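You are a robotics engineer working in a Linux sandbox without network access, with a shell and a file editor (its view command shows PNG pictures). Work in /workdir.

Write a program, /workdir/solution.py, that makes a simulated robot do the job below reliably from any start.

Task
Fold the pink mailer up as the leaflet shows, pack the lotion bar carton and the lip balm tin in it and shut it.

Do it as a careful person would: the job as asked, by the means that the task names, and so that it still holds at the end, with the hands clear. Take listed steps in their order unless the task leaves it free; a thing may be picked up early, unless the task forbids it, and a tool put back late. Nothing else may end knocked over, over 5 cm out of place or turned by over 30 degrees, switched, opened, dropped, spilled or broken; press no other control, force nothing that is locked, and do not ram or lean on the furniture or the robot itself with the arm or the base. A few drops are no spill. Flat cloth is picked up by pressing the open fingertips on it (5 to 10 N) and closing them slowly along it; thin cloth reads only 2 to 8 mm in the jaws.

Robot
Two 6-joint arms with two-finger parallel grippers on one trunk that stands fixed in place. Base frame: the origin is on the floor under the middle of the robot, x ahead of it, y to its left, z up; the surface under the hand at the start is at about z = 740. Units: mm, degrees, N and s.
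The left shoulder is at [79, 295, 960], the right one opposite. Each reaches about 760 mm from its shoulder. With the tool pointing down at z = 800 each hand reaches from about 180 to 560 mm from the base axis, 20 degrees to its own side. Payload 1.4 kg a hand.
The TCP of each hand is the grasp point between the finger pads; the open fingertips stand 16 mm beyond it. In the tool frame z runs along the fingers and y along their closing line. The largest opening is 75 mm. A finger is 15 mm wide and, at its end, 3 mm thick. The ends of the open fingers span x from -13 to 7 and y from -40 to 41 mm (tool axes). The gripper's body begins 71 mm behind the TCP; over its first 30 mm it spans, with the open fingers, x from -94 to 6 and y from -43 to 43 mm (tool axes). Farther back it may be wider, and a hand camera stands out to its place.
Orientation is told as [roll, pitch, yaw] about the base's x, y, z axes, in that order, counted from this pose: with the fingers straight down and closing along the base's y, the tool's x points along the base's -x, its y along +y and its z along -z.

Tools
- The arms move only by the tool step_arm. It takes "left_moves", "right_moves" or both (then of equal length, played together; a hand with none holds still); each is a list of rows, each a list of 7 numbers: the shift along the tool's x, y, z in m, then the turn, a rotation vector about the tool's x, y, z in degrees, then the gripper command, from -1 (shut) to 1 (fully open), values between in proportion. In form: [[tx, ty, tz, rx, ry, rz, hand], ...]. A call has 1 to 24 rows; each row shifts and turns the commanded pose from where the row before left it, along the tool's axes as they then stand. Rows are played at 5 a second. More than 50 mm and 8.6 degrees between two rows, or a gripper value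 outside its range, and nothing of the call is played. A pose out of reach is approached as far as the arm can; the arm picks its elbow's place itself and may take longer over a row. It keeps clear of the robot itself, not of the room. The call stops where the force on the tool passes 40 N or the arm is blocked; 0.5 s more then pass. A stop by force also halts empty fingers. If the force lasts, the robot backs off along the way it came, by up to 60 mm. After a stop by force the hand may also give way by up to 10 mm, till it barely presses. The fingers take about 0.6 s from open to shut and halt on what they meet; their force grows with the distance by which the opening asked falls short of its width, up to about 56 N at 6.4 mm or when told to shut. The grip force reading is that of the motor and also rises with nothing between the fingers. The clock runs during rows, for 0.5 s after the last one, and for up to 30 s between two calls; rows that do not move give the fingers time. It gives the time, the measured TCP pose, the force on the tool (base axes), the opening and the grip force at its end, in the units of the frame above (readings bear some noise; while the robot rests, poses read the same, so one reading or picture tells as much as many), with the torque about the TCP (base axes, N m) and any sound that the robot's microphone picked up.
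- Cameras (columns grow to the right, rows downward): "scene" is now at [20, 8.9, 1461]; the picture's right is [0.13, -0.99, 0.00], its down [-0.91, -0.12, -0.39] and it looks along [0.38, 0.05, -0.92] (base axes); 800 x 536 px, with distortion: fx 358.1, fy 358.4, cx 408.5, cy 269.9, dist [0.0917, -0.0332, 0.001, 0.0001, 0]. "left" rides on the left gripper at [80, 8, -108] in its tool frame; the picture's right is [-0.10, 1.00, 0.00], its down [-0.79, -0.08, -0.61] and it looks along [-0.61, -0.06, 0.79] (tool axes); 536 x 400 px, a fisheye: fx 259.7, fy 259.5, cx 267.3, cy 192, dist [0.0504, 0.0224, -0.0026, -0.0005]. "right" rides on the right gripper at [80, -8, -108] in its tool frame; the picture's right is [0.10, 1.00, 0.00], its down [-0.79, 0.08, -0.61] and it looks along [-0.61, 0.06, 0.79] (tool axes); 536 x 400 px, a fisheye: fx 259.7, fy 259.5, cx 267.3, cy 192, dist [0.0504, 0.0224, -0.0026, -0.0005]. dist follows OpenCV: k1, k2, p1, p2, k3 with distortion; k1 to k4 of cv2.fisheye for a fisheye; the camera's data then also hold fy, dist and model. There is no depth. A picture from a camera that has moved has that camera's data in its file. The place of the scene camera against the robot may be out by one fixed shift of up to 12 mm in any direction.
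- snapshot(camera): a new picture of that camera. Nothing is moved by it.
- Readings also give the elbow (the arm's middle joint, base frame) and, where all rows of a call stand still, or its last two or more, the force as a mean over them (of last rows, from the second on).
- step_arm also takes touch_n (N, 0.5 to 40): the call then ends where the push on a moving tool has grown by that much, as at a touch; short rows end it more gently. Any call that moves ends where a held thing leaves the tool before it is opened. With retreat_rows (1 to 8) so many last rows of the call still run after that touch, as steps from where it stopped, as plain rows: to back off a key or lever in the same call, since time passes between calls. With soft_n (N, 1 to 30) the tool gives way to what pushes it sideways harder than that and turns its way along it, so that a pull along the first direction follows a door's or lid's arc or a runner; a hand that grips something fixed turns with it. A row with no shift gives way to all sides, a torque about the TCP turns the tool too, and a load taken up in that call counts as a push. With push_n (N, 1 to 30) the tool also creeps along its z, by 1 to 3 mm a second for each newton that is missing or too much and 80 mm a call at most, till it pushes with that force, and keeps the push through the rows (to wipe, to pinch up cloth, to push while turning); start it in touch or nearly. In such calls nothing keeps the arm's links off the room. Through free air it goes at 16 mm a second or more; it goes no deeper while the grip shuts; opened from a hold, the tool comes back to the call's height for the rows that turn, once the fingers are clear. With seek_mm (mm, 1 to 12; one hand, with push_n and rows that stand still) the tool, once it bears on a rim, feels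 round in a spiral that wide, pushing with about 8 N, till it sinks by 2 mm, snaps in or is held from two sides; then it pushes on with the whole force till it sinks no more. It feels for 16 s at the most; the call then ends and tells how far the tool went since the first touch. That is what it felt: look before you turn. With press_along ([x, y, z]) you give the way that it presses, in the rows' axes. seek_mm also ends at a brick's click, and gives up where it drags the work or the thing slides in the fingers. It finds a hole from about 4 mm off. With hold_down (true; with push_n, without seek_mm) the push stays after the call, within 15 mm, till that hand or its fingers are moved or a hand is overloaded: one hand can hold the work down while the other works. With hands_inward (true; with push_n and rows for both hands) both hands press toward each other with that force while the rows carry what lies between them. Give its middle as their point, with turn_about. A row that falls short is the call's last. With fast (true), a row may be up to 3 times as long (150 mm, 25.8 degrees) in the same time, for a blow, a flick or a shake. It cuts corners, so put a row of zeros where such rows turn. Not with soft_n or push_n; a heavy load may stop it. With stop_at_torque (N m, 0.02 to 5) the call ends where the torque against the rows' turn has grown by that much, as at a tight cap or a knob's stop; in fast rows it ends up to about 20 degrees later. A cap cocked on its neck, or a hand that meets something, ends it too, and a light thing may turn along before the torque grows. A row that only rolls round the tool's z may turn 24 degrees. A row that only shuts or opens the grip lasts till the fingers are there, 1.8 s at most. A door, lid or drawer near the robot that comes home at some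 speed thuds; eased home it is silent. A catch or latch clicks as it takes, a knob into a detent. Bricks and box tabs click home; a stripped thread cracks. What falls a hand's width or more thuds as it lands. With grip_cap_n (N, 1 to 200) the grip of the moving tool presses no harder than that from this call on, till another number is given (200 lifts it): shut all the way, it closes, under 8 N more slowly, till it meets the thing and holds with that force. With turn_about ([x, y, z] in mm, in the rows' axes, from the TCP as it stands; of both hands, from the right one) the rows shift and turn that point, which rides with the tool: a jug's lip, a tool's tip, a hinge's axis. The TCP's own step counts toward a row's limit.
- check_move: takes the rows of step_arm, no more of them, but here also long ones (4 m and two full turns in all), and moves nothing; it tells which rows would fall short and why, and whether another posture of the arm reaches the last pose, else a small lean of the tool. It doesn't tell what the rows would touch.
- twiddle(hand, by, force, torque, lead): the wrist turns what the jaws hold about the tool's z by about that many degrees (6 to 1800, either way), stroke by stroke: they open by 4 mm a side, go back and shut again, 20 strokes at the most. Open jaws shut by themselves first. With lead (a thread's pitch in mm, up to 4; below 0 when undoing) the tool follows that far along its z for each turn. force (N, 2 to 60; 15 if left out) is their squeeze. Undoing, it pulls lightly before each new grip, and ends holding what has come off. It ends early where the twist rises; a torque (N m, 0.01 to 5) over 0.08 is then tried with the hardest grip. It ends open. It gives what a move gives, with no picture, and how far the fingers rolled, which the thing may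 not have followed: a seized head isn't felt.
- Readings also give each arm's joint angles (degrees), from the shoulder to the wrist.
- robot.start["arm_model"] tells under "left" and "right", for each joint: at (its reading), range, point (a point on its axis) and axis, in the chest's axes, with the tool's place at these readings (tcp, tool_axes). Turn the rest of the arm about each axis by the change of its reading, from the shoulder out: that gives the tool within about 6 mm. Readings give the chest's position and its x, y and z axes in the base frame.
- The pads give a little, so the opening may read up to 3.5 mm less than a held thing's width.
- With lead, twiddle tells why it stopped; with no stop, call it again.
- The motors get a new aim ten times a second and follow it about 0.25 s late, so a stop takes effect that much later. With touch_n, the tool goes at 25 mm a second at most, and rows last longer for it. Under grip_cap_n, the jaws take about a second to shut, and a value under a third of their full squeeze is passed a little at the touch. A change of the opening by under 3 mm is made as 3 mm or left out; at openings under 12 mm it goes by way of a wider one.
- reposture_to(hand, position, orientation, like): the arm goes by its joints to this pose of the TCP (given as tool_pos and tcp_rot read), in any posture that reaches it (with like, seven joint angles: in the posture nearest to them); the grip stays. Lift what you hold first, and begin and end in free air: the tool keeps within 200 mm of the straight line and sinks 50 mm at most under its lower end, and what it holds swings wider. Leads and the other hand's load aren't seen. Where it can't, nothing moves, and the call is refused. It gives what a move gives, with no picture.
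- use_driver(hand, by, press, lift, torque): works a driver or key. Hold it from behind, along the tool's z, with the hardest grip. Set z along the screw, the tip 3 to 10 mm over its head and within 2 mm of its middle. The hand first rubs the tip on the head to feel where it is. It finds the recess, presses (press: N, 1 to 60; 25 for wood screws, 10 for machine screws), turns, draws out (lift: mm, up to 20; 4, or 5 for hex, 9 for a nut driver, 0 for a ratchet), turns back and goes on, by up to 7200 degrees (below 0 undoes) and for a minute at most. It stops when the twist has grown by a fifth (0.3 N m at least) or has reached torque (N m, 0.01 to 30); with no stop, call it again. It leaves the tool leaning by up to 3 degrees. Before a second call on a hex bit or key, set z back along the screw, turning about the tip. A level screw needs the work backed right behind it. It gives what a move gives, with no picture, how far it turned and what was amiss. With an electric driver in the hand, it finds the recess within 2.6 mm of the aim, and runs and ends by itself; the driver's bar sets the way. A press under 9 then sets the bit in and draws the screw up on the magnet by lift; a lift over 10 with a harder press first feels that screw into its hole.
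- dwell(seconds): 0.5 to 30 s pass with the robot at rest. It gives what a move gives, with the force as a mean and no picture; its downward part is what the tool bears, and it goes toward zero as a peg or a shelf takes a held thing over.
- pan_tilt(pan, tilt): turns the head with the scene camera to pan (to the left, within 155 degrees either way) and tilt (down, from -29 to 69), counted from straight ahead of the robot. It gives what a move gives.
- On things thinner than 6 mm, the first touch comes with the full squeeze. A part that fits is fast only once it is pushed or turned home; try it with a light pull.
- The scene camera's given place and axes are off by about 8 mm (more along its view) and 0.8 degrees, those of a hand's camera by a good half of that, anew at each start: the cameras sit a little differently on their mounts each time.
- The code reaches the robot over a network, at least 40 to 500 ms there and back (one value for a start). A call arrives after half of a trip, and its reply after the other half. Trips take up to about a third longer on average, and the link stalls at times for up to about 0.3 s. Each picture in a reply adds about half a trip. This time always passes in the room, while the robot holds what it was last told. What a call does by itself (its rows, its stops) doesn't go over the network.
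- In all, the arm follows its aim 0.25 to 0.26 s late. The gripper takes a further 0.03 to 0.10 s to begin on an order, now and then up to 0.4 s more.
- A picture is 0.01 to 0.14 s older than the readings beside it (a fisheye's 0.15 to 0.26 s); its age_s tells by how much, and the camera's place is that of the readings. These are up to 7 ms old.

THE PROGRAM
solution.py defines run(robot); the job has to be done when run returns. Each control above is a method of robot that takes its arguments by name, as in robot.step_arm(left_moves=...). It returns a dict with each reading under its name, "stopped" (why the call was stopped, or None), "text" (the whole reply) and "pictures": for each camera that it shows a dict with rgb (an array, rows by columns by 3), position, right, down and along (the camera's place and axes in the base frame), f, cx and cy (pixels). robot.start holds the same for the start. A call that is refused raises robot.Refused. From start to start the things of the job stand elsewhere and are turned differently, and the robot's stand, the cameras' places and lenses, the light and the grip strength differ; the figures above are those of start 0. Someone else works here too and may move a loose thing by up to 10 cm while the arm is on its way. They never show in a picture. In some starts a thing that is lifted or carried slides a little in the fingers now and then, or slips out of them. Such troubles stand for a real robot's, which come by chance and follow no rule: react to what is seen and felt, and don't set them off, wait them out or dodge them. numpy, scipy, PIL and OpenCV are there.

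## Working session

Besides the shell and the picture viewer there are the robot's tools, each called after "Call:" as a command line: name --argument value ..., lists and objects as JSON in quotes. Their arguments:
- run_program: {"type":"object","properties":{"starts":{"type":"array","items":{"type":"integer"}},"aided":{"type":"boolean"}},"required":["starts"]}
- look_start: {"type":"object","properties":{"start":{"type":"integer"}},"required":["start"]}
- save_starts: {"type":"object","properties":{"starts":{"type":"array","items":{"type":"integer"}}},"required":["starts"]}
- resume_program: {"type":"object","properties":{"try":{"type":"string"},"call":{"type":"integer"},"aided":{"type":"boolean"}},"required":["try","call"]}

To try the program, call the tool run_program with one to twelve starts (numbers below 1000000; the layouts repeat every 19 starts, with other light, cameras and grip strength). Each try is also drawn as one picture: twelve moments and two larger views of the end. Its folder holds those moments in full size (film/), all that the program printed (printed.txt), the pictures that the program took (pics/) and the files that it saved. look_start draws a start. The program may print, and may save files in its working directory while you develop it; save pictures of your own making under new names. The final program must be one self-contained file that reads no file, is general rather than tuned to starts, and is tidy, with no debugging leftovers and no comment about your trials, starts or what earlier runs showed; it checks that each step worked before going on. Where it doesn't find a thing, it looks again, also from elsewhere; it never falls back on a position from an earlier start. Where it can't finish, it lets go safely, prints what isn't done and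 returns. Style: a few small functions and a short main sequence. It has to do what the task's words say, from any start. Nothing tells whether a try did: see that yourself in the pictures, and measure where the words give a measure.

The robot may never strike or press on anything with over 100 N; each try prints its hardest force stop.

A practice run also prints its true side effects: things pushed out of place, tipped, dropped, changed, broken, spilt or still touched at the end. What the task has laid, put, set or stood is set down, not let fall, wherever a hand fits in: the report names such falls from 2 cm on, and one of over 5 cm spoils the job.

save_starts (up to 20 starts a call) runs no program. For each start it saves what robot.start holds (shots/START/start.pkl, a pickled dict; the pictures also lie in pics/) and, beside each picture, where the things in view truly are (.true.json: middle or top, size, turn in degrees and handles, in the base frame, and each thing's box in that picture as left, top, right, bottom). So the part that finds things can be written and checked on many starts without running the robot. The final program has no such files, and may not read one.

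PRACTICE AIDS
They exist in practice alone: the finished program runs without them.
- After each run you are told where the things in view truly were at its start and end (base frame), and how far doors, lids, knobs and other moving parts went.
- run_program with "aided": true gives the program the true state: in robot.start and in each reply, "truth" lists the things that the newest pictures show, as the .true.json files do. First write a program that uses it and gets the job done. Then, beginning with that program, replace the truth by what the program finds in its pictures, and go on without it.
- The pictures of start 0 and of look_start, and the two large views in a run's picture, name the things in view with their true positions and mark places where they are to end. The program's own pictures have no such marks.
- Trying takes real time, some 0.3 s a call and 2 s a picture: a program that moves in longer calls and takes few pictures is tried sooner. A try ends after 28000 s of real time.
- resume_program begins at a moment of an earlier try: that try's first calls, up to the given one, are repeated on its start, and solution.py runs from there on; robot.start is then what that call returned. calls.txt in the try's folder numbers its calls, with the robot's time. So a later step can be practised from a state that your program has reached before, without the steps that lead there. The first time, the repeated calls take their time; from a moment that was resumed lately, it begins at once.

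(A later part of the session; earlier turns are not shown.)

```bash
cd /workdir; cat src/h_pack.py src/i_lid.py src/m_main.py dev/lib.py
```

```text
# ---------------------------------------------------------------- packing

def with_item(place, height, opening=0, pitch=0):
    """The waypoint of a hand round an item; pitched with the fingertips ahead, it reaches farther."""
    return Way(pose(place[:3, 3] + [0, 0, 6 + height], rot(y=-pitch) @ place[:3, :3] @ hand(0, 24)), opening)


def pick(body, side, item):
    """Grip the item that lies at this pose lightly by its sides and lift it a little; gives its pose as the hand has it."""
    arm = body[side]
    item = max((item, item @ pose(R=rot(z=180))), key=lambda T: arm.ease(with_item(T, 20, pitch=8).tip))
    pitch = next((p for p in (0, 3, 6, 9) if arm.ease(with_item(item, 30, pitch=p).tip) > 18), 12)
    beside = [410, 290 * SIDE[side], TABLE]
    body.move(**{side: [with_item(pose(beside), 90, 75), with_item(pose(beside, item[:3, :3]), 50, 75), with_item(item, 30, 75, pitch)]})
    body.settle(side, within=2)
    body.move(**{side: with_item(item, pitch / 3, 75, pitch)}, speed=8)
    body.settle(side, within=1.2)
    tell(body, "round %d" % pitch, item, side)  # DEV
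    body.cap_grip(side, 9)
    body.move(**{side: with_item(item, pitch / 3, 0, pitch)}, rest=6)
    tell(body, "gripped", item, side)  # DEV
    body.move(**{side: with_item(item, 14, 0, pitch)}, speed=8)
    return item


def put(body, side, place):
    """Set the held item down at this pose."""
    opening = body[side].width + 8
    body.move(**{side: with_item(place, 8)}, speed=10)
    body.settle(side, within=1.5)
    body.move(**{side: with_item(place, -2)}, speed=3)
    tell(body, "down", place, side)  # DEV
    body.move(**{side: with_item(place, 0, opening)}, rest=2)
    body.cap_grip(side, 200)
    body.move(**{side: with_item(place, 85, opening)}, speed=15, rest=0)


def make_room(body, side, box):
    """Set an item farther aside if it lies where the mailer will be slid and folded."""
    edge = np.concatenate([PANELS[side + " " + name][2] for name in ("front ear", "inner")])
    swept = np.concatenate([apply(between(box.place, box.work, t), np.c_[edge, 0 * edge[:, 0]]) for t in np.linspace(0, 1, 20)])
    item = place = find_item(body, side)
    room = {"left": 92, "right": 70}[side]
    if norm(swept - item[:3, 3], axis=1).min() > room:
        return
    while norm(swept - place[:3, 3], axis=1).min() < room + 20:
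        place = pose([np.clip(440 - place[0, 3], -5, 5), 10 * SIDE[side], 0]) @ place
    item = pick(body, side, item)
    put(body, side, pose(place[:3, 3]))
    body.move(**{side: Way(parked(side), 75)}, speed=35, rest=0)
    tell(body, "room", place, side)  # DEV


def pack(body, side, box):
    """Put this side's item into its half of the box."""
    item = pick(body, side, find_item(body, side))
    beside = [410, 290 * SIDE[side], TABLE]
    inside = box.place @ pose([6, 28 * SIDE[side], 3])
    near = inside @ pose([-15, 150 * SIDE[side], 0])
    body.move(**{side: [with_item(place, 15) for place in (pose(beside, item[:3, :3]), pose(beside), near)]}, speed=15)
    body.move(**{side: [with_item(near, 75), with_item(inside, 75)]}, speed=20)
    tell(body, "over", box.place, side)  # DEV
    body.settle(side, within=2)
    put(body, side, inside)
    body.move(**{side: stand_by(side, box)})
    tell(body, "out", box.place, side)  # DEV


# ---------------------------------------------------------------- the lid

def at_lid(side, box, y, front, opening, press=0):
    """The waypoint of a hand that comes at the upright lid from the side, by the place of its front finger."""
    R = rot(x=max(0, y - 70) / 5) @ ahead(90, -16)
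    return box.way(side, "lid", (155, y, front - opening / 2), R, opening, (0, 0, -press))


def grip_lid(body, side, box, place):
    """Hold the upright lid across its flat wing, slide the box to a place and press it on the table."""
    body.move(**{side: [at_lid(side, box, y, 20, 40) for y in (165, 110, 55)]}, speed=20)
    body.settle(side, within=1)
    box.angles["lid"] = -8
    body.move(**{side: at_lid(side, box, 55, 0, 0)}, rest=3)
    box.place = place
    body.move(**{side: at_lid(side, box, 55, 0, 0)}, speed=8)
    body.move(**{side: at_lid(side, box, 55, 0, 0, 10)})
    tell(body, "lid held", box.frame("lid"), side)  # DEV


def leave_lid(body, side, box):
    path = [at_lid(side, box, *row) for row in ((55, 0, 0), (56, 30, 36), (75, 42, 50), (130, 42, 50))]
    body.move(**{side: path + [stand_by(side, box)]}, speed=15, rest=0)


TUCK_SWEEP = [(angle, 6, (x, 15, -3), inward(pitch, lean), 0)
              for angle, x, pitch, lean in ((0, 256, -15, 62), (45, 254, -15, 55), (90, 252, -20, 45), (130, 252, -30, 40))]


def fold_tuck(body, side, box):
    R = TUCK_SWEEP[0][3]
    body.move(**{side: [box.touch(side, "tuck", point, R, 0) for point in ((256, 130, -25), (256, 80, -25), (256, 15, -25))]}, rest=0)
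    tell(body, "behind tuck", box.frame("lid"), side)  # DEV
    sweep(body, side, box, "tuck", TUCK_SWEEP)
    tell(body, "tuck in", box.frame("lid"), side)  # DEV
    back = [box.bent({"tuck": a}).touch(side, "tuck", (252, y, -3), inward(-20, 45), 0) for a, y in ((100, 15), (70, 15), (40, 15), (40, 150))]
    body.move(**{side: back}, speed=15, rest=0)
    box.angles["tuck"] = 72


def fold_wing(body, side, box):
    """Push a wing round with the front finger, get the other one behind the lid, and squeeze."""
    def at(angle, radius, opening):
        bent = box.bent({side + " wing": min(angle + 9, 178)})
        return at_lid(side, bent, 77 + radius * cos(angle), radius * sin(angle), opening)
    body.move(**{side: [at(-8, 90, 6), at(-16, 42, 6)]}, speed=20, rest=0)
    tell(body, "behind wing", box.frame("lid"), side)  # DEV
    for angle, radius, opening in ((0, 40, 6), (25, 39, 22), (50, 39, 40), (75, 39, 48), (100, 39, 48), (120, 39, 42), (135, 39, 33)):
        body.move(**{side: at(angle, radius, opening)}, speed=6)
        tell(body, "wing %d" % angle, box.frame("lid"), side)  # DEV
    body.move(**{side: [at(160, 26, 11), at(180, 22, 0)]}, speed=4, rest=3)
    box.angles[side + " wing"] = 178
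    body.move(**{side: at_lid(side, box, 55, 0, 0, 10)})
    tell(body, "squeezed", box.frame("lid"), side)  # DEV


def hold_side(body, side, box):
    """Hold the box down with both fingertips on top of a side wall."""
    def at(y, z, press=0):
        return box.way(side, "base", (-12, y, z), inward(0, 56), 60, (0, -press / 7, -press))
    body.move(**{side: at(120, 80)}, rest=0)
    y = 85
    for _ in range(4):
        body.move(**{side: at(y, 73)})
        body.settle(side)
        body.move(**{side: [at(y, 68), at(y, 68, 14)]}, speed=3)
        tell(body, "side held", box.place, side)  # DEV
        _, out, up = mirrored(side, inv(box.frame("base")) @ body[side].where())[:3, 3]
        if abs(out - 85.5) < 2 and up > 62:
            return
        body.move(**{side: at(y, 68)}, rest=0)
        y += np.clip(0.7 * (85.5 - out), -3, 3)
    raise Failed("the box could not be held by its side")


def crease_lid(body, side, box):
    """Push the lid down once, so that its crease gives."""
    def at(lid, gap=0, y=-20, push=0):
        bent = box.bent({"lid": lid})
        way = bent.touch(side, "lid", (196, y, -4 - gap), inward(0, 45), 0)
        way.force[:3] = push * bent.frame("lid")[:3, 2]
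        return way
    lid = box.angles["lid"]
    body.move(**{side: [at(lid, 22, y) for y in (130, 60, -20)]}, speed=20, rest=0)
    tell(body, "behind", box.place, side)  # DEV
    lead(body, side, [at(lid, push=push) for lid, push in ((lid, 0.5), (5, 1.5), (25, 2.5), (45, 3), (62, 3), (74, 3))])
    tell(body, "creased", box.place, side, OTHER[side])  # DEV
    body.move(**{side: [at(60), at(40), at(25, 15), at(25, 15, 130)]}, speed=15, rest=0)
    box.angles["lid"] = 35


def shut_lid(body, side, box):
    """Pinch the tuck flap toward the lid, lower it in behind the front wall, and press the lid home."""
    def on_lid(lid, pitch, opening, push):
        bent = box.bent({"lid": lid})
        way = bent.touch(side, "lid", (181, -20, -5), inward(pitch, 42), opening)
        way.force[:3] = push * bent.frame("lid")[:3, 2]
        return way

    def astride(lid, tuck, push=0, above=0):
        bent = box.bent({"lid": lid, "tuck": tuck})
        top, flap = (inv(box.frame("base")) @ bent.frame(panel) for panel in ("lid", "tuck"))
        rear, front = apply(top, [181, -20, -2]), apply(flap, [241, -20, -2])
        x, _, z = rear - front
        return bent.way(side, "base", (rear + front) / 2 + [0, 0, 3 + above], inward(-atan2(z, x), 42), np.hypot(x, z),
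                        push * top[:3, 2] - max(0, tuck - 76) / 13 * top[:3, 0])
    lid, tuck = box.angles["lid"], box.angles["tuck"]
    body.move(**{side: [astride(lid, tuck, above=above) for above in (50, 10)]}, speed=20)
    body.settle(side, within=1.5)
    tell(body, "astride", box.place, side)  # DEV
    lead(body, side, [astride(*row) for row in ((lid, tuck), (43, 92), (45, 116), (57, 116, 1), (68, 116, 2))])
    tell(body, "tucked", box.place, side, OTHER[side])  # DEV
    box.angles["tuck"] = 104
    body.move(**{side: on_lid(66, -31, 47, 2)}, speed=5, rest=3)
    tell(body, "opened", box.place, side)  # DEV
    lead(body, side, [on_lid(*row) for row in ((72, -10, 56, 2.5), (84, 0, 60, 4))])
    body.move(**{side: on_lid(91, 0, 60, 8)}, speed=4, rest=3)
    tell(body, "down", box.place, side, OTHER[side])  # DEV
    box.angles.update(lid=90, tuck=90)


# ---------------------------------------------------------------- the job

def step_back(body, box):
    body.move(**{side: stand_by(side, box) for side in SIDE})


def clear_table(body, box):
    box.work = pose([np.clip(box.place[0, 3] - 8, WORK[0, 3], 445), 0, TABLE])  # its front wall stays on the table
    for side in SIDE:
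        make_room(body, side, box)
    watch(body, box, "room")


def fetch(body, box):
    side = box.hand = "left" if rotvec(box.place)[2] >= 0 else "right"
    other = OTHER[side]
    hold(body, other, box, (-12, 30), hand(-65, 33), 75, 23)
    watch(body, box, "held")
    lift_lid(body, side, box)
    watch(body, box, "lifted", side)
    if box.angles["back"] < 5:
        raise Failed("the lid did not come up")
    take_lid(body, side, box)
    let_go(body, other, 40)
    body.move(**{other: Way(parked(other))}, speed=35)
    if body[side].width < 1:
        raise Failed("the lid was not gripped")
    watch(body, box, "taken")
    carry(body, side, box, box.work, 75, 10)
    watch(body, box, "carried")


def long_walls(body, box):
    side, other = box.hand, OTHER[box.hand]
    stand_back(body, side, box)
    watch(body, box, "back", other)
    break_front(body, side, box)
    carry(body, side, box, WORK, 95, -13)
    release_lid(body, side)
    watch(body, box, "broken", side, other)
    stand_front(body, other, box)
    let_go(body, side)
    step_back(body, box)
    watch(body, box, "front", *SIDE)


def ears(body, box):
    for side in SIDE:
        fold_ears(body, side, box)
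        watch(body, box, side + "ears", *SIDE)


def side_walls(body, box):
    for side in SIDE:
        take_front(body, OTHER[side], box)
        watch(body, box, side + "held", side)
        if box.angles["back"] < 85:
            raise_lid(body, side, box)
            body.move(**{side: stand_by(side, box)})
            watch(body, box, "lidup", side)
        if box.angles["back"] < 78:
            raise Failed("the back wall does not stand")
        roll_wall(body, side, box)
        watch(body, box, side + "rolled")
        lock_wall(body, side, box)
        body.move(**{side: stand_by(side, box)})
        release_front(body, OTHER[side], box)
        watch(body, box, side + "wall", *SIDE)


def packing(body, box):
    for side in SIDE:
        pack(body, side, box)
        watch(body, box, side + "packed", side)


def flaps(body, box):
    grip_lid(body, "left", box, CLOSING)
    watch(body, box, "lidheld", "right")
    fold_tuck(body, "right", box)
    fold_wing(body, "right", box)
    body.move(left=[at_lid("left", box, *row) for row in ((55, 0, 0), (55, 10, 20), (110, 10, 20), (165, 10, 20))], speed=15)
    watch(body, box, "wing")
    fold_wing(body, "left", box)
    for side in SIDE:
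        leave_lid(body, side, box)
    watch(body, box, "wings", *SIDE)


def closing(body, box):
    hold_side(body, "left", box)
    crease_lid(body, "right", box)
    body.move(right=stand_by("right", box))
    watch(body, box, "creased", "right")
    shut_lid(body, "right", box)
    let_go(body, "right", 70)
    let_go(body, "left", 40)
    step_back(body, box)
    watch(body, box, "shut", *SIDE)


STEPS = [clear_table, fetch, long_walls, ears, side_walls, packing, flaps, closing]
"""dev loader: all of src plus helpers"""
import glob,pickle,sys,os,time
for _f in sorted(glob.glob('/workdir/src/*.py')): exec(compile(open(_f).read(),_f,'exec'))
np.set_printoptions(precision=1,suppress=True,linewidth=170)
_out=[None]
def log(*a):
    a=[round(float(x),2) if isinstance(x,(float,np.floating)) else x for x in a]
    print(*a,file=_out[0] or sys.stdout,flush=True)
SHORT={'front wall':'F','back wall':'B','lid':'lid','tuck flap':'tuck'}
for _s in SIDE:
    for _a,_b in (('front ear','fe'),('back ear','be'),('outer wall','o'),('wall top','t'),('inner wall','i'),('lid wing','w')): SHORT[_s+' '+_a]=_s[0].upper()+_b
class Spy:
    """records calls, truth and pictures"""
    def __init__(s,robot,n=0):
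        s.r=robot; s.start=robot.start; s.Refused=robot.Refused; s.n=n; s.truth={}; s.seen=set(); s.note(robot.start); s.k=0
    def note(s,r):
        if 'truth' in r:
            s.seen=set()
            for t in r['truth']:
                n=t['name'].replace('pink mailer ',''); n=SHORT.get(n,n); s.truth[n]=t; s.seen.add(n)
    def __getattr__(s,name):
        def call(**k):
            s.n+=1; r=getattr(s.r,name)(**k); s.note(r)
            for l in r['text'].splitlines():
                if any(w in l for w in ('sound','click','thud','heard','short','reach')): log('  TEXT',l)
            return r
        return call
    def angles(s): return {n:round(s.truth[n]['now'],1) for n in SHORT.values() if n in s.seen}
def begin(robot,state=None):
    _out[0]=open('out.txt','w')
    if state is None:
        spy=Spy(robot); body=Body(spy); return body,None
    n,d,extra=pickle.load(open(glob.glob('/workdir/runs/'+state.replace('/','*/')+'.pkl')[0],'rb'))
    body=Body.__new__(Body); body.__dict__.update(d); body.robot=Spy(robot,n)
    for a in body.arms.values(): a.force=np.r_[a.force,np.zeros(6)][:6]
    return body,extra
def mark(body,name,extra=None):
    d={k:v for k,v in body.__dict__.items() if k!='robot'}
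    pickle.dump((body.robot.n,d,extra),open(name+'.pkl','wb')); log('MARK',name,'call',body.robot.n,'t',body.reply['time'])
def shot(body,tag,cams=('scene',),box=None):
    A={}
    for c in cams:
        v=body.look(c); body.robot.k+=1; A.update(body.robot.angles())
        pickle.dump((v.data,v.camera,box,{n:body.robot.truth[n] for n in body.robot.seen},{s:(body[s].where(),body[s].width,body[s].q) for s in SIDE}),open('v%03d_%s_%s.pkl'%(body.robot.k,tag,c),'wb'))
    m=body.robot.truth.get('pink mailer',{})
    log(tag,' '.join('%s=%g'%x for x in A.items() if abs(x[1])>.25),m.get('centre'),m.get('yaw'),m.get('tilt'))
def tell(body,tag,box,*sides):
    o=[]
    for s in sides:
        a=body[s]; w=(inv(box)@a.where())[:3,3]; o+=[s[0],w,'err',w-(inv(box)@a.goal)[:3,3],'w',a.width]
    m=body.robot.truth.get('pink mailer',{})
    log(tag,*o,' '.join('%s=%g'%x for x in body.robot.angles().items() if abs(x[1])>.25),*[int(x) for x in m.get('centre',[])],m.get('yaw'),m.get('tilt'))
def low(p,R,w):
    """tip pose with the lower finger's end at p"""
    y=R[:,1]*-np.sign(R[2,1]); return pose(np.array(p,float)-y*(w/2+1.5),R)
def track_flat(body,side,blank):
    view=body.look(side)
    for reach in (25,12,6,3):
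        points, pixels, across = outline_edges(view, blank, reach)
        local = apply(inv(blank), points)
        fit = least_squares(lambda x: edge_misses(view, (apply(blank @ slide(x), local), pixels, across), None), np.zeros(3), loss="cauchy", f_scale=reach / 4)
        blank = blank @ slide(fit.x)
    return blank
def true_box(body):
    m=body.robot.truth['pink mailer']; return pose([*m['centre'][:2],740],rot(z=m['yaw']+90))
def est_force(a,M):
    """force that the tip puts on things, mailer frame"""
    q=a.q; here=apply(forward(a.side,q),TIP)
    L=np.array([apply(forward(a.side,q+d),TIP)-here for d in np.eye(6)*.1])/np.radians(100)
    fr=a.drag*a.usual_friction(q)
    t=(inverse(a.side,a.sent)-q+a.droop-fr*a.way)*a.STIFFNESS; w=1/(fr*a.STIFFNESS)
    return M[:3,:3].T@np.linalg.lstsq(L*w[:,None],t*w,rcond=None)[0]
LONG={'F':'front','B':'back','lid':'lid','tuck':'tuck'}
for _s in SIDE:
    for _a,_b in (('front ear','fe'),('back ear','be'),('outer','o'),('top','t'),('inner','i'),('wing','w')): LONG[_s[0].upper()+_b]=_s+' '+_a
def layouts():
    import json
    o=[]
    for k in range(19):
        T={t['name']:t for t in json.load(open(glob.glob(f'/workdir/shots/{k}/pics/*scene*.true.json')[0]))['things']}
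        m=T['pink mailer']; o.append((pose([*m['centre'][:2],740],rot(z=m['yaw']+90)),T))
    return o
def truth_place(T):
    """base pose in the true frame from truth pivots"""
    m=T['pink mailer']; P=[((0,0,1.5),m['centre'])]
    for n,p in (('F',(-51.6,0)),('B',(51.6,0)),('Lo',(0,88.4)),('Ro',(0,-88.4))):
        if n in T: P.append(((*p,1.5),T[n]['pivot']))
    a,b=map(np.array,zip(*P)); yaw=m['yaw']+90
    f=least_squares(lambda x:np.r_[(apply(pose([x[0],x[1],740],rot(z=x[2])),a)-b)[:,:2].ravel(),x[2]-yaw],[*m['centre'][:2],yaw]).x
    return pose([f[0],f[1],740],rot(z=f[2]))
def true_mailer(body):
    r=body.robot; T={n:r.truth[n] for n in r.seen}
    return Mailer(body.to_mine@truth_place(T if 'pink mailer' in T else r.truth)).bent({LONG[n]:t['now'] for n,t in r.truth.items() if n in LONG})
def link(body,M,start):
    import json
    T={SHORT.get(t['name'].replace('pink mailer ',''),t['name']):t for t in json.load(open(glob.glob(f'/workdir/shots/{start}/pics/*scene*.true.json')[0]))['things']}
    body.to_mine=M@inv(truth_place(T))
def fresh(robot):
    body,_=begin(robot)
    for side in SIDE: body.reposture(side,parked(side))
    M=locate_blank(body); body.to_mine=M@inv(truth_place(body.robot.truth))
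    shot(body,'flat',('scene',),M)
    for side in SIDE:
        shots=survey(body,side); pickle.dump((body[side],[(v.data,q,w) for v,q,w in shots],M),open('survey_%s.pkl'%side,'wb'))
        calibrate(body[side],shots,M)
    mark(body,'cal',M); return body,M
def quiet(f):
    def run(robot):
        try: f(robot)
        except Exception:
            import traceback; log(" | ".join(l.strip() for l in traceback.format_exc().splitlines()[-7:] if "~" not in l and "^^" not in l).replace("/workdir/src/","")[-330:].replace(" | lib","\nlib"))
        robot.pan_tilt(pan=150,tilt=-29)
    return run
def again(robot,name):
    """resume: finds the newest mark of that name that matches robot.start"""
    for f in sorted(glob.glob('/workdir/runs/*/%s.pkl'%name))[::-1]:
        r=pickle.load(open(f,'rb'))[1]['reply']
        if abs(r['time']-robot.start['time'])<1.5 and norm(np.r_[r['left_tool_pos'],r['right_tool_pos']]-np.r_[robot.start['left_tool_pos'],robot.start['right_tool_pos']])<12:
            return begin(robot,'/'.join(f[:-4].split('/')[-2:]))
    raise RuntimeError('no mark')
def see(body,box,tag,S,*cams):
    shot(body,tag,('scene',)+cams,box.place); t=true_mailer(body); box.place=t.place
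    for k in ['front','back','lid']+[k for k in PANELS if 'ear' in k or 'wing' in k or k=='tuck']:
        if k in [LONG.get(n) for n in body.robot.truth]: box.angles[k]=t.angles[k]
    mark(body,tag,(box,S))
def true_item(body,name):
    t=body.robot.truth[name]; return body.to_mine@pose([*t['centre'][:2],740],rot(z=t['yaw']))
def items(body,box):
    for n in ('lotion bar carton','lip balm tin'):
        t=body.robot.truth[n]; T=inv(box.place)@true_item(body,n); log(n,T[:2,3],rotvec(T)[2],t['tilt'],t['foot_top_z'])
def watch(body,box,tag,*cams): see(body,box,tag,None,*cams)
ITEM={'left':'lotion bar carton','right':'lip balm tin'}
def find_item(body,side):
    shot(body,'item'+side,('scene',)); T=true_item(body,ITEM[side]); log(ITEM[side],T[:2,3],ITEM[side] in body.robot.seen)
    return T if side=='left' else pose(T[:3,3])
```

```bash
cd /workdir; cat /tmp/l.sh; cat /tmp/d.sh; ls runs | tail -20; grep -n -A14 "itemright" runs/078_start28/out.txt | cut -c1-200 | tail -22
```

```text
#!/bin/bash
# l.sh run 'start regex' nlines 'keys regex'
python3 - "$@" <<'P'
import sys,re,glob
d,pat,n,keys=sys.argv[1:5]
L=[l for l in open(sorted(glob.glob('/workdir/runs/'+d))[-1]+'/out.txt').read().splitlines() if not l.startswith('MARK')]
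i=max([k for k,l in enumerate(L) if re.search(pat,l)][:1] or [len(L)-int(n)])
for l in L[i:i+int(n)]:
    l=re.sub(r' (\w+)=(-?[\d.]+)',lambda m:' %s%d'%(m[1],round(float(m[2]))) if re.fullmatch(keys,m[1]) else '',l)
    l=re.sub(r'(?<!f )(?<![\d.])-?\d+\.\d*',lambda m:'%d'%round(float(m[0])),l); l=re.sub(r' +',' ',l).replace('[ ','[').replace(' ]',']').replace(' err ','')
    print(l[:170])
P
#!/bin/bash
# d.sh 'runglob' 'line regex' 'keys regex' : one short line per run
for d in /workdir/runs/$1; do python3 - "$d" "$2" "$3" <<'P'
import sys,re
d,pat,keys=sys.argv[1:]; o=[]
L=open(d+'/out.txt').read().splitlines()
for l in L:
    if re.search(pat,l) and not l.startswith('MARK'):
        o.append(re.split(r' [lr] \[| \w+=',l)[0].strip()[:14]+' '+' '.join('%s%d'%(k,round(float(v))) for k,v in re.findall(r'(\w+)=(-?[\d.]+)',l) if re.fullmatch(keys,k)))
print(d.split('start')[1],' | '.join(o),('!! '+L[-1][-70:]) if re.search('Failed|Error',L[-1]) else '')
P
done
076_start24
076_start25
076_start26
076_start27
076_start28
076_start31
076_start33
076_start34
077_start19
077_start20
077_start23
077_start26
077_start27
077_start34
078_start19
078_start23
078_start26
078_start27
078_start28
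078_start34
20-MARK held call 83 t 137.9
21-in 25 r [176.  -86.3   6.2] err [ 0.6 -0.8  0.3] w 49.6  376 88 741 -115.0 0
22-up20 r [167.1 -86.4  52.1] err [ 1.4 -0.9 -1.5] w 49.6 B=11.5 lid=11.2 Rw=7.4 376 88 741 -115.0 0
23-up42 r [127.8 -86.8 107.1] err [ 2.6 -1.2 -1.2] w 49.4 B=37.7 lid=14.1 Rw=9.8 376 88 741 -115.0 0
24-off r [168.3 -87.1  91.2] err [4.7 2.7 2.8] w 48.7 B=11.3 Rw=1.1 376 88 741 -115.0 0
25-lifted B=11.3 Rw=1.1 [376.0, 88.0, 741.0] -115.0 0
--
190:itemright F=89.2 lid=-16.6 Lfe=89.4 Lo=89.6 Lt=82.6 Li=96.7 Lw=-0.4 Rfe=89.4 Ro=89.5 Rt=89.9 Ri=89.4 Rw=-0.8 [403.0, -5.0, 741.0] -92.0 0
191-lip balm tin [ 441.1 -307. ] True
192-round 0 r [-0.   0.4  6.2] err [-0.   0.4  0.2] w 75.0 F=89.2 lid=-16.6 Lfe=89.4 Lo=89.6 Lt=82.6 Li=96.7 Lw=-0.4 Rfe=89.4 Ro=89.5 Rt=89.9 Ri=89.4 Rw=-0.8 403 -5 741 -92.0 0
193-gripped r [-1.6  1.3  5.4] err [-1.6  1.3 -0.6] w 0.0 lid=-16.6 Lfe=89.4 Lo=89.6 Lt=82.6 Li=96.7 Lw=-0.4 Rfe=89.4 Ro=89.5 Rt=89.9 Ri=89.4 Rw=-0.8 403 -5 741 -92.0 0
194-over r [  5.8 -24.7  87.9] err [-0.2  3.3  3.9] w 0.0 F=89.2 B=89.3 lid=-16.6 Lo=89.6 Lt=82.6 Li=96.7 Rfe=89.4 Ro=89.5 Rt=89.9 Ri=89.4 Rw=-0.8 403 -5 741 -92.0 0
195-down r [-1.8  0.1  4. ] err [-1.8  0.1 -0. ] w 0.0 F=89.2 B=89.3 lid=-16.6 Lfe=89.4 Lo=89.6 Lt=82.6 Li=96.7 Rfe=89.4 Ro=89.5 Rt=89.9 Ri=89.4 Rw=-0.8 403 -5 742 -92.0 0
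196-out r [ -24.1 -189.3  129.6] err [ 0.9  0.7 -1.9] w 40.9 F=89.2 lid=-16.9 Lfe=89.4 Lo=89.6 Lt=82.6 Li=96.7 Lw=-0.4 Rfe=89.4 Ro=89.5 Rt=89.9 Ri=89.4 Rw=-0.8 403 -5 741 -92.0 0
197-rightpacked F=89.2 lid=-16.9 Lfe=89.4 Lo=89.6 Lt=82.6 Li=96.7 Lw=-0.4 Rfe=89.4 Ro=89.5 Rt=89.9 Ri=89.4 Rw=-0.8 [403.0, -5.0, 741.0] -92.0 0
198-MARK rightpacked call 360 t 677.1
199-lid held l [151.2  56.8   2.2] err [-3.8  1.8  2.2] w 2.1 F=89.4 B=91 lid=-10 Lfe=89.4 Lo=89.6 Lt=82.6 Li=96.7 Ro=89.5 Rt=89.9 Rw=-0.8 383 0 741 -93.0 0
200-lidheld F=89.4 B=91 lid=-10 Lfe=89.4 Lo=89.6 Lt=82.6 Li=96.7 Ro=89.5 Rt=89.9 Rw=-0.8 [383.0, 0.0, 741.0] -93.0 0
201-MARK lidheld call 370 t 691.9
202-behind tuck r [256.8 -13.4 -18.9] err [0.8 1.6 6.1] w 0.0 F=89.4 B=91 lid=-10 Lfe=89.4 Lo=89.6 Lt=82.6 Li=96.7 Rt=89.9 Ri=89.4 Rw=-0.8 383 0 741 -93.0 0
203-  sweep 15 0 f 0.0 r [260.2 -17.8 -14. ] err [  4.9  -2.8 -11. ] w 0.0 F=89.4 B=91.2 lid=-9.9 tuck=7.3 Lfe=89.4 Lo=89.6 Lt=82.6 Li=96.7 Rt=89.9 Ri=89.4 Rw=-0.8 382 0 741 -94.0 0
204-  sweep 15 1 f 1.2 r [260.4 -17.6 -12.8] err [ 5.1 -2.6 -9.8] w 0.0 F=89.4 B=91.3 lid=-9.8 tuck=7.9 Lfe=89.4 Lo=89.6 Lt=82.6 Li=96.7 Rt=89.9 Ri=89.4 Rw=-0.8 382 0 741 -94.0 0
```

```bash
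cd /workdir; for r in 078_start19 078_start34 078_start27; do echo == $r; /tmp/l.sh $r '^leftheld' 26 'F|B|L..?'; done
```

```text
== 078_start19
leftheld F87 B67 Lfe90 Lt0 Li0 Lw-1 [431, 3, 742] -90 0
behind lid l [178 52 129][-1 2 2] w 0 F87 B69 Lfe90 Lw-1 432 2 742 -91 0
lid pushed l [65 54 182][4 4 0] w 0 F91 B93 Lfe90 Lw-1 432 2 745 -90 3
lidup F88 B90 Lfe90 Li0 Lw-1 [432, 3, 742] -90 0
lifted r [-55 -66 47][-2 -3 -1] w 2 F80 B88 Lfe90 Lt0 Li0 431 -2 761 -91 10
under l [-10 200 22][-6 0 0] w 0 F80 B88 Lfe90 Lbe98 Lt0 Li0 431 -1 761 -91 10
lowered l [-4 200 23][0 0 2] w 0 r [-54 -60 28][-1 -2 -1] w 2 F87 B88 Lfe90 Lbe98 Lo11 Lt6 Li5 431 2 742 -91 0
roll ((50, 8, 3), 42, 45, 0, 1) l [-5 154 89][-1 1 -1] w 0 F87 B88 Lfe90 Lbe98 Lo48 Lt8 Li7 Lw-1 431 2 742 -91 0
roll ((90, 55, 10), 25, 0, 50, 2) l [-2 80 84][2 -7 5] w 51 F87 Lfe90 Lbe98 Lo90 Lt52 Li12 Lw-1 431 2 741 -91 0
roll ((90, 90, 15), 16, 0, 34, 5) l [-2 83 62][2 -1 2] w 36 F87 B88 Lfe90 Lbe98 Lo83 Lt92 Li14 Lw-1 431 2 741 -91 0
roll ((90, 90, 65), 27, 0, 22, 3) l [-1 80 62][3 0 23] w 24 F87 B88 Lfe90 Lbe102 Lo86 Lt86 Li26 Lw-1 431 2 741 -91 0
leftrolled F87 B88 Lfe90 Lbe102 Lo86 Lt86 Li26 Lw-1 [431, 2, 741] -91 0
low l [24 74 26][0 -11 4] w 36 F88 B91 Lfe90 Lbe91 Lo89 Lt98 Li49 Lw-1 431 2 741 -91 0
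pinch 24 l [25 79 26][1 -6 5] w 23 F88 B91 Lfe90 Lbe89 Lo89 Lt96 Li65 Lw-1 431 1 741 -91 0
 STOP stopped in row 5 (left hand): the held thing left the tool; the commanded pose is now the measured one
pinch 17 l [23 84 26][1 -1 1] w 17 F88 B90 Lfe90 Lbe89 Lo89 Lt73 Li101 Lw-1 431 1 741 -91 0
pinch 12 l [23 84 27][3 -1 -2] w 12 F88 B90 Lfe90 Lbe90 Lo90 Lt70 Li106 Lw-1 431 1 742 -91 1
 STOP stopped in row 3 (left hand): the held thing left the tool; the commanded pose is now the measured one
pinch 9 l [22 86 26][0 1 -3] w 9 F88 B90 Lfe90 Lbe90 Lo90 Lt69 Li111 Lw-1 431 1 741 -91 0
drag 0 l [28 84 17][3 -1 5] w 13 F88 B90 Lfe90 Lbe90 Lo90 Lt70 Li107 Lw-1 433 0 741 -92 0
drag 3 l [27 83 16][2 -2 5] w 10 F88 B90 Lfe90 Lbe91 Lo90 Lt69 Li109 Lw-1 433 0 741 -92 0
drag 6 l [28 82 17][3 -3 5] w 10 F88 B90 Lfe90 Lbe91 Lo90 Lt70 Li109 Lw-1 433 0 741 -92 0
drag 9 l [28 81 17][3 -4 5] w 10 F88 B90 Lfe90 Lbe91 Lo90 Lt70 Li109 Lw-1 433 0 741 -92 0
press 6 l [27 80 16][2 -5 4] w 18 F88 B90 Lfe89 Lbe89 Lo89 Lt75 Li97 Lw-1 433 0 742 -91 0
press 10 l [27 78 16][2 -7 3] w 18 F88 B90 Lfe89 Lbe89 Lo89 Lt75 Li96 Lw-1 432 0 741 -91 0
press 14 l [26 78 15][1 -8 2] w 18 F88 B90 Lfe89 Lbe89 Lo89 Lt75 Li96 Lw-1 432 0 742 -91 0
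== 078_start34
leftheld F87 B66 Lfe88 Lbe92 [436, -17, 742] -92 0
behind lid l [184 57 120][0 7 -1] w 0 F87 B66 Lfe88 438 -18 742 -94 0
lid pushed l [67 56 185][6 6 3] w 0 F90 B93 Lfe88 438 -18 745 -94 3
lidup F87 B88 Lfe88 [438, -18, 742] -93 0
lifted r [-54 -64 47][-1 -2 -1] w 2 F80 B86 Lfe88 Lo0 439 -22 759 -93 9
under l [-8 202 21][-4 1 0] w 0 F80 B86 Lfe88 Lbe92 Lo0 438 -22 760 -93 9
lowered l [-3 202 22][1 1 1] w 0 r [-53 -59 31][0 -1 2] w 2 F88 B85 Lfe88 Lbe92 Lo11 Lt6 Li5 438 -18 742 -93 0
roll ((50, 8, 3), 42, 45, 0, 1) l [-4 154 91][0 1 2] w 0 F88 B85 Lfe88 Lbe92 Lo50 Lt8 Li7 438 -18 742 -93 0
roll ((90, 55, 10), 25, 0, 50, 2) l [-1 79 84][3 -8 6] w 52 F88 Lfe90 Lbe92 Lo90 Lt53 Li12 438 -18 741 -93 0
roll ((90, 90, 15), 16, 0, 34, 5) l [-1 83 65][3 -1 5] w 34 F88 B85 Lfe90 Lbe90 Lo79 Lt91 Li13 438 -18 741 -93 0
roll ((90, 90, 65), 27, 0, 22, 3) l [0 87 65][4 6 26] w 23 F88 B86 Lfe90 Lbe91 Lo80 Lt83 Li27 438 -18 741 -93 0
leftrolled F88 B86 Lfe90 Lbe91 Lo80 Lt83 Li27 [438, -18, 741] -93 0
low l [26 78 28][2 -7 5] w 37 F88 B89 Lfe89 Lbe89 Lo89 Lt98 Li52 439 -18 741 -94 0
pinch 24 l [27 80 28][3 -4 7] w 23 F88 B89 Lfe89 Lbe89 Lo89 Lt98 Li62 439 -18 741 -94 0
 STOP stopped in row 5 (left hand): the held thing left the tool; the commanded pose is now the measured one
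pinch 17 l [25 83 29][3 -2 3] w 17 F88 B88 Lfe89 Lbe89 Lo89 Lt74 Li95 439 -18 742 -93 0
 STOP stopped in row 4 (left hand): the held thing left the tool; the commanded pose is now the measured one
pinch 12 l [24 85 30][4 0 0] w 11 F89 B88 Lfe90 Lbe90 Lo90 Lt70 Li107 439 -18 742 -93 1
 STOP stopped in row 3 (left hand): the held thing left the tool; the commanded pose is now the measured one
pinch 9 l [23 86 29][1 1 0] w 9 F88 B88 Lfe90 Lbe90 Lo90 Lt70 Li111 439 -17 742 -93 1
drag 0 l [26 84 29][1 -1 18] w 9 F88 B88 Lfe90 Lbe90 Lo90 Lt69 Li111 440 -18 741 -94 0
drag 3 l [26 83 30][1 -2 18] w 9 F88 B88 Lfe90 Lbe90 Lo90 Lt69 Li111 440 -18 741 -94 0
drag 6 l [26 83 30][1 -2 18] w 9 F88 B88 Lfe90 Lbe90 Lo90 Lt69 Li111 440 -18 741 -94 0
drag 9 l [26 82 30][1 -3 19] w 9 F88 B88 Lfe90 Lbe90 Lo90 Lt69 Li111 440 -18 741 -94 0
press 6 l [21 83 14][-4 -2 1] w 18 F88 B88 Lfe89 Lbe89 Lo89 Lt73 Li101 440 -18 741 -94 0
press 10 l [21 81 14][-4 -4 2] w 18 F88 B88 Lfe89 Lbe89 Lo89 Lt73 Li101 440 -18 741 -94 0
== 078_start27
leftheld F86 B66 Lfe89 Lbe92 Lt0 Li0 [418, 10, 742] -89 0
behind lid l [184 52 123][2 2 1] w 0 F86 B68 Lfe89 Lbe92 419 9 742 -90 0
lid pushed l [67 51 182][6 1 0] w 0 F91 B93 Lfe89 Lbe92 418 9 745 -89 4
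lidup F87 B88 Lfe89 Lt0 Li0 [418, 9, 742] -89 0
lifted r [-54 -68 44][-1 -5 -4] w 2 F81 B86 Lfe89 Lt0 Li0 418 1 757 -90 8
under l [-6 200 18][-2 -1 -4] w 0 F81 B86 Lfe89 Lbe92 Lt0 Li0 417 2 758 -90 8
lowered l [0 200 19][4 -1 -2] w 0 r [-53 -62 30][0 -4 0] w 2 F87 B86 Lfe89 Lbe92 Lo9 Lt5 Li4 418 4 742 -90 0
roll ((50, 8, 3), 42, 45, 0, 1) l [-4 153 88][0 0 -2] w 0 F87 B86 Lfe89 Lbe92 Lo46 Lt8 Li7 418 4 742 -90 0
roll ((90, 55, 10), 25, 0, 50, 2) l [-1 79 84][3 -9 5] w 51 F87 B86 Lfe90 Lbe92 Lo90 Lt51 Li12 418 4 741 -90 0
roll ((90, 90, 15), 16, 0, 34, 5) l [1 82 64][5 -2 4] w 33 F87 B86 Lfe89 Lbe90 Lo79 Lt92 Li12 418 4 741 -90 0
roll ((90, 90, 65), 27, 0, 22, 3) l [2 83 64][6 2 26] w 24 F87 B86 Lfe89 Lbe88 Lo79 Lt85 Li24 418 4 741 -90 0
leftrolled F87 B86 Lfe89 Lbe88 Lo79 Lt85 Li24 [418, 4, 741] -90 0
low l [25 75 26][1 -10 4] w 36 F87 B90 Lfe89 Lbe89 Lo89 Lt96 Li52 418 4 741 -90 0
pinch 24 l [26 78 26][2 -7 5] w 23 F87 B90 Lfe89 Lbe89 Lo89 Lt97 Li64 419 4 741 -90 0
pinch 17 l [26 82 26][4 -3 1] w 18 F88 B88 Lfe89 Lbe89 Lo89 Lt81 Li87 419 4 742 -90 0
 STOP stopped in row 4 (left hand): the held thing left the tool; the commanded pose is now the measured one
pinch 12 l [24 84 30][4 0 0] w 11 F90 B88 Lfe90 Lbe90 Lo90 Lt70 Li106 418 5 744 -90 3
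 STOP stopped in row 3 (left hand): the held thing left the tool; the commanded pose is now the measured one
pinch 9 l [24 86 30][2 1 0] w 9 F90 B88 Lfe90 Lbe90 Lo90 Lt71 Li110 418 5 744 -90 2
 TEXT heard: click
drag 0 l [29 85 21][4 0 9] w 10 F87 B88 Lfe90 Lbe90 Lo90 Lt80 Li100 418 5 741 -90 0
press 6 l [25 84 15][0 -1 2] w 18 F88 B88 Lfe89 Lbe89 Lo90 Lt82 Li98 418 5 742 -90 0
locked l [0 83 87][0 -2 0] w 40 F88 B88 Lfe89 Lbe89 Lo90 Lt82 Li98 418 5 742 -90 0
leftwall Lfe89 Lbe89 Lo90 Lt82 Li98 F88 [418, 5, 741] -90 0
F held l [-53 58 30][0 0 0] w 2 F88 B88 Lfe89 Lo90 Lt82 Li98 417 6 743 -90 1
rightheld F88 B88 Lfe89 Lo90 Lt82 Li98 [417, 6, 743] -90 1
```

```bash
cd /workdir; /tmp/l.sh 078_start23 '^rightheld' 20 'F|B|R..?'; echo; /tmp/l.sh 078_start27 '^rightheld' 20 'F|B|R..?';  echo; /tmp/l.sh 078_start26 '^leftearhold' 14 'F|B|L.e'; grep -h "MARK leftrolled\|MARK rightheld" runs/078_start{19,34,23}/out.txt
```

```text
rightheld F88 B89 Rfe92 Rt1 Ri1 Rw0 Ro1 [424, -6, 742] -92 1
lifted l [-56 66 32][-3 4 -3] w 2 F88 B89 Rfe92 Ro1 Rt1 Ri1 Rw0 421 -1 751 -92 6
under r [-9 -204 20][-5 -4 -1] w 0 F88 B89 Rfe92 Rbe86 Ro1 Rt1 Ri1 421 -2 752 -92 6
lowered r [-3 -204 22][1 -3 0] w 0 l [-55 60 29][-2 2 -1] w 2 F88 B89 Rfe92 Rbe86 Ro9 Rt5 Ri4 422 -3 742 -92 0
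roll ((50, 8, 3), 42, 45, 0, 1) r [-6 -154 88][-2 -1 -2] w 0 F88 B89 Rfe92 Rbe86 Ro46 Rt8 Ri8 Rw0 422 -3 742 -92 0
roll ((90, 55, 10), 25, 0, 50, 2) r [-2 -76 81][2 11 2] w 52 F88 B89 Rfe92 Rbe89 Ro87 Rt61 Ri13 Rw0 422 -3 742 -92 0
roll ((90, 90, 15), 16, 0, 34, 5) r [-2 -81 66][2 3 6] w 34 F88 B89 Rfe92 Rbe88 Ro74 Rt93 Ri13 Rw0 422 -3 741 -92 0
roll ((90, 90, 65), 27, 0, 22, 3) r [0 -80 66][4 1 28] w 21 F88 B89 Rfe91 Rbe88 Ro74 Rt93 Ri14 Rw0 422 -3 741 -92 0
rightrolled F88 B89 Rfe91 Rbe88 Ro74 Rt93 Ri14 Rw0 [422, -3, 741] -92 0
low r [62 -76 69][38 9 46] w 36 F88 B89 Rfe88 Rbe88 Ro74 Rt94 Ri11 Rw0 431 2 741 -88 0
pinch 24 r [64 -72 69][40 13 49] w 23 F88 B89 Rfe87 Rbe88 Ro72 Rt96 Ri8 Rw0 431 2 741 -88 0
pinch 17 r [57 -74 69][35 11 43] w 16 F88 B89 Rfe87 Rbe88 Ro72 Rt96 Ri9 Rw0 431 2 741 -88 0
pinch 12 r [54 -75 69][34 10 39] w 13 F88 B89 Rfe87 Rbe88 Ro72 Rt96 Ri9 Rw0 431 2 741 -88 0
pinch 9 r [55 -73 69][33 12 39] w 9 F88 B89 Rfe87 Rbe88 Ro72 Rt95 Ri10 Rw0 431 2 741 -88 0
drag 0 r [66 -62 69][41 23 57] w 9 F88 B88 Rfe88 Rbe88 Ro72 Rt91 Ri16 Rw0 431 2 741 -88 0
drag 3 r [67 -61 69][42 24 58] w 9 F88 B88 Rfe88 Rbe88 Ro73 Rt90 Ri17 Rw0 431 2 741 -88 0
drag 6 r [66 -61 69][41 24 58] w 9 F88 B88 Rfe89 Rbe89 Ro73 Rt89 Ri19 Rw0 431 2 741 -88 0
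drag 9 r [67 -61 70][42 24 58] w 9 F88 B88 Rfe90 Rbe90 Ro73 Rt89 Ri19 Rw0 431 2 741 -88 0
press 6 r [67 -57 70][42 28 57] w 18 F88 B88 Rfe90 Rbe90 Ro73 Rt89 Ri19 Rw0 431 2 741 -88 0
press 10 r [67 -56 70][42 29 58] w 18 F88 B88 Rfe90 Rbe90 Ro73 Rt89 Ri19 Rw0 431 2 741 -88 0

rightheld F88 B88 Rfe88 Ro1 Rt1 Ri0 Rbe85 [417, 6, 743] -90 1
lifted l [-53 63 33][0 1 -2] w 2 F88 B88 Rfe88 Rbe85 Ro1 Rt1 Ri0 417 9 752 -90 6
under r [-12 -199 19][-8 1 -3] w 0 F88 B88 Rfe88 Rbe85 Ro1 Rt1 Ri0 416 9 752 -90 7
lowered r [-7 -199 20][-3 1 -1] w 0 l [-53 56 30][0 -2 0] w 2 F88 B88 Rfe88 Rbe85 Ro11 Rt6 Ri5 418 6 743 -90 1
roll ((50, 8, 3), 42, 45, 0, 1) r [-7 -153 87][-3 0 -3] w 0 F88 B88 Rfe88 Rbe85 Ro49 Rt8 Ri7 418 6 743 -90 1
roll ((90, 55, 10), 25, 0, 50, 2) r [-5 -77 80][-1 11 2] w 52 F87 B88 Rfe90 Rbe89 Ro89 Rt61 Ri13 418 6 742 -90 0
roll ((90, 90, 15), 16, 0, 34, 5) r [-5 -81 66][-1 3 5] w 36 F87 B88 Rfe90 Rbe88 Ro76 Rt94 Ri11 418 6 741 -90 0
roll ((90, 90, 65), 27, 0, 22, 3) r [-3 -82 66][1 -1 27] w 23 F87 B88 Rfe89 Rbe88 Ro76 Rt94 Ri10 418 6 741 -90 0
rightrolled F87 B88 Rfe89 Rbe88 Ro76 Rt94 Ri10 [418, 6, 741] -90 0
low r [18 -76 22][-6 9 -1] w 36 F87 B89 Rfe89 Rbe89 Ro89 Rt97 Ri56 418 6 742 -90 0
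pinch 24 r [20 -79 22][-4 6 2] w 23 F87 B89 Rfe89 Rbe89 Ro89 Rt95 Ri67 418 6 741 -90 0
pinch 17 r [20 -80 23][-2 5 -3] w 18 F87 B89 Rfe90 Rbe90 Ro90 Rt78 Ri91 418 6 742 -90 0
 STOP stopped in row 5 (right hand): the held thing left the tool; the commanded pose is now the measured one
pinch 12 r [19 -86 26][-1 -1 -3] w 13 F88 B89 Rfe90 Rbe90 Ro90 Rt70 Ri107 418 6 742 -90 1
pinch 9 r [17 -86 26][-5 -1 -4] w 9 F88 B89 Rfe90 Rbe90 Ro90 Rt73 Ri107 418 6 742 -90 1
 TEXT heard: click
drag 0 r [23 -86 15][-2 0 4] w 10 F88 B89 Rfe90 Rbe90 Ro90 Rt82 Ri98 418 6 741 -90 0
press 6 r [23 -83 14][-2 2 2] w 18 F88 B89 Rfe89 Rbe89 Ro90 Rt83 Ri96 418 6 742 -90 1
locked r [4 -82 88][4 3 2] w 40 F89 B89 Rfe89 Rbe89 Ro90 Rt83 Ri96 417 6 743 -90 1
rightwall F89 Rfe89 Rbe89 Ro90 Rt83 Ri96 [416, 9, 741] -91 0

leftearhold F82 B86 Lfe-1 [394, 11, 741] -90 0
back ear start l [100 141 26][-1 0 0] w 0 F82 B86 Lbe-28 394 11 741 -90 0
back ear in l [88 137 26][10 20 1] w 0 F82 B86 Lbe-28 395 11 741 -90 0
 sweep -3 3 f 1.5 l [74 125 0][-2 7 3] w 0 F82 B86 Lfe-1 Lbe-24 395 11 741 -91 0
 sweep 25 29 f 1.1 l [71 125 -1][-5 8 2] w 0 F82 B86 Lfe-1 Lbe-24 395 11 741 -91 0
 sweep 51 55 f 0.8 l [73 121 -1][-3 3 2] w 0 F82 B86 Lfe-1 Lbe-24 395 11 741 -91 0
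 sweep 77 77 f 0.6 l [76 119 -2][0 1 0] w 0 F82 B86 Lfe-1 Lbe-24 395 11 741 -91 0
 sweep 99 100 f 0.5 l [78 118 -2][2 0 0] w 0 F82 B86 Lfe-1 Lbe-24 395 11 741 -91 0
 sweep 122 124 f 0.4 l [78 116 -2][2 -1 1] w 0 F82 B86 Lfe-1 Lbe-24 395 11 741 -91 0
 sweep 146 146 f 0.3 l [78 114 -3][2 -2 0] w 0 F82 B86 Lfe-1 Lbe-24 395 11 741 -91 0
 sweep 168 170 f 0.3 l [80 114 -2][4 -2 1] w 0 F82 B86 Lfe-1 Lbe-24 395 11 741 -91 0
back ear l [51 57 30][3 2 3] w 0 F82 B86 Lfe-1 Lbe-24 395 11 741 -91 0
front ear start l [-88 152 24][-1 1 0] w 0 F82 B86 Lfe-1 395 11 741 -91 0
front ear in l [-72 123 26][-1 1 1] w 0 F82 B86 Lfe-1 394 11 741 -91 0
MARK leftrolled call 250 t 406.8
MARK leftrolled call 257 t 431.7
MARK leftrolled call 253 t 458.2
MARK rightheld call 282 t 506.9
```

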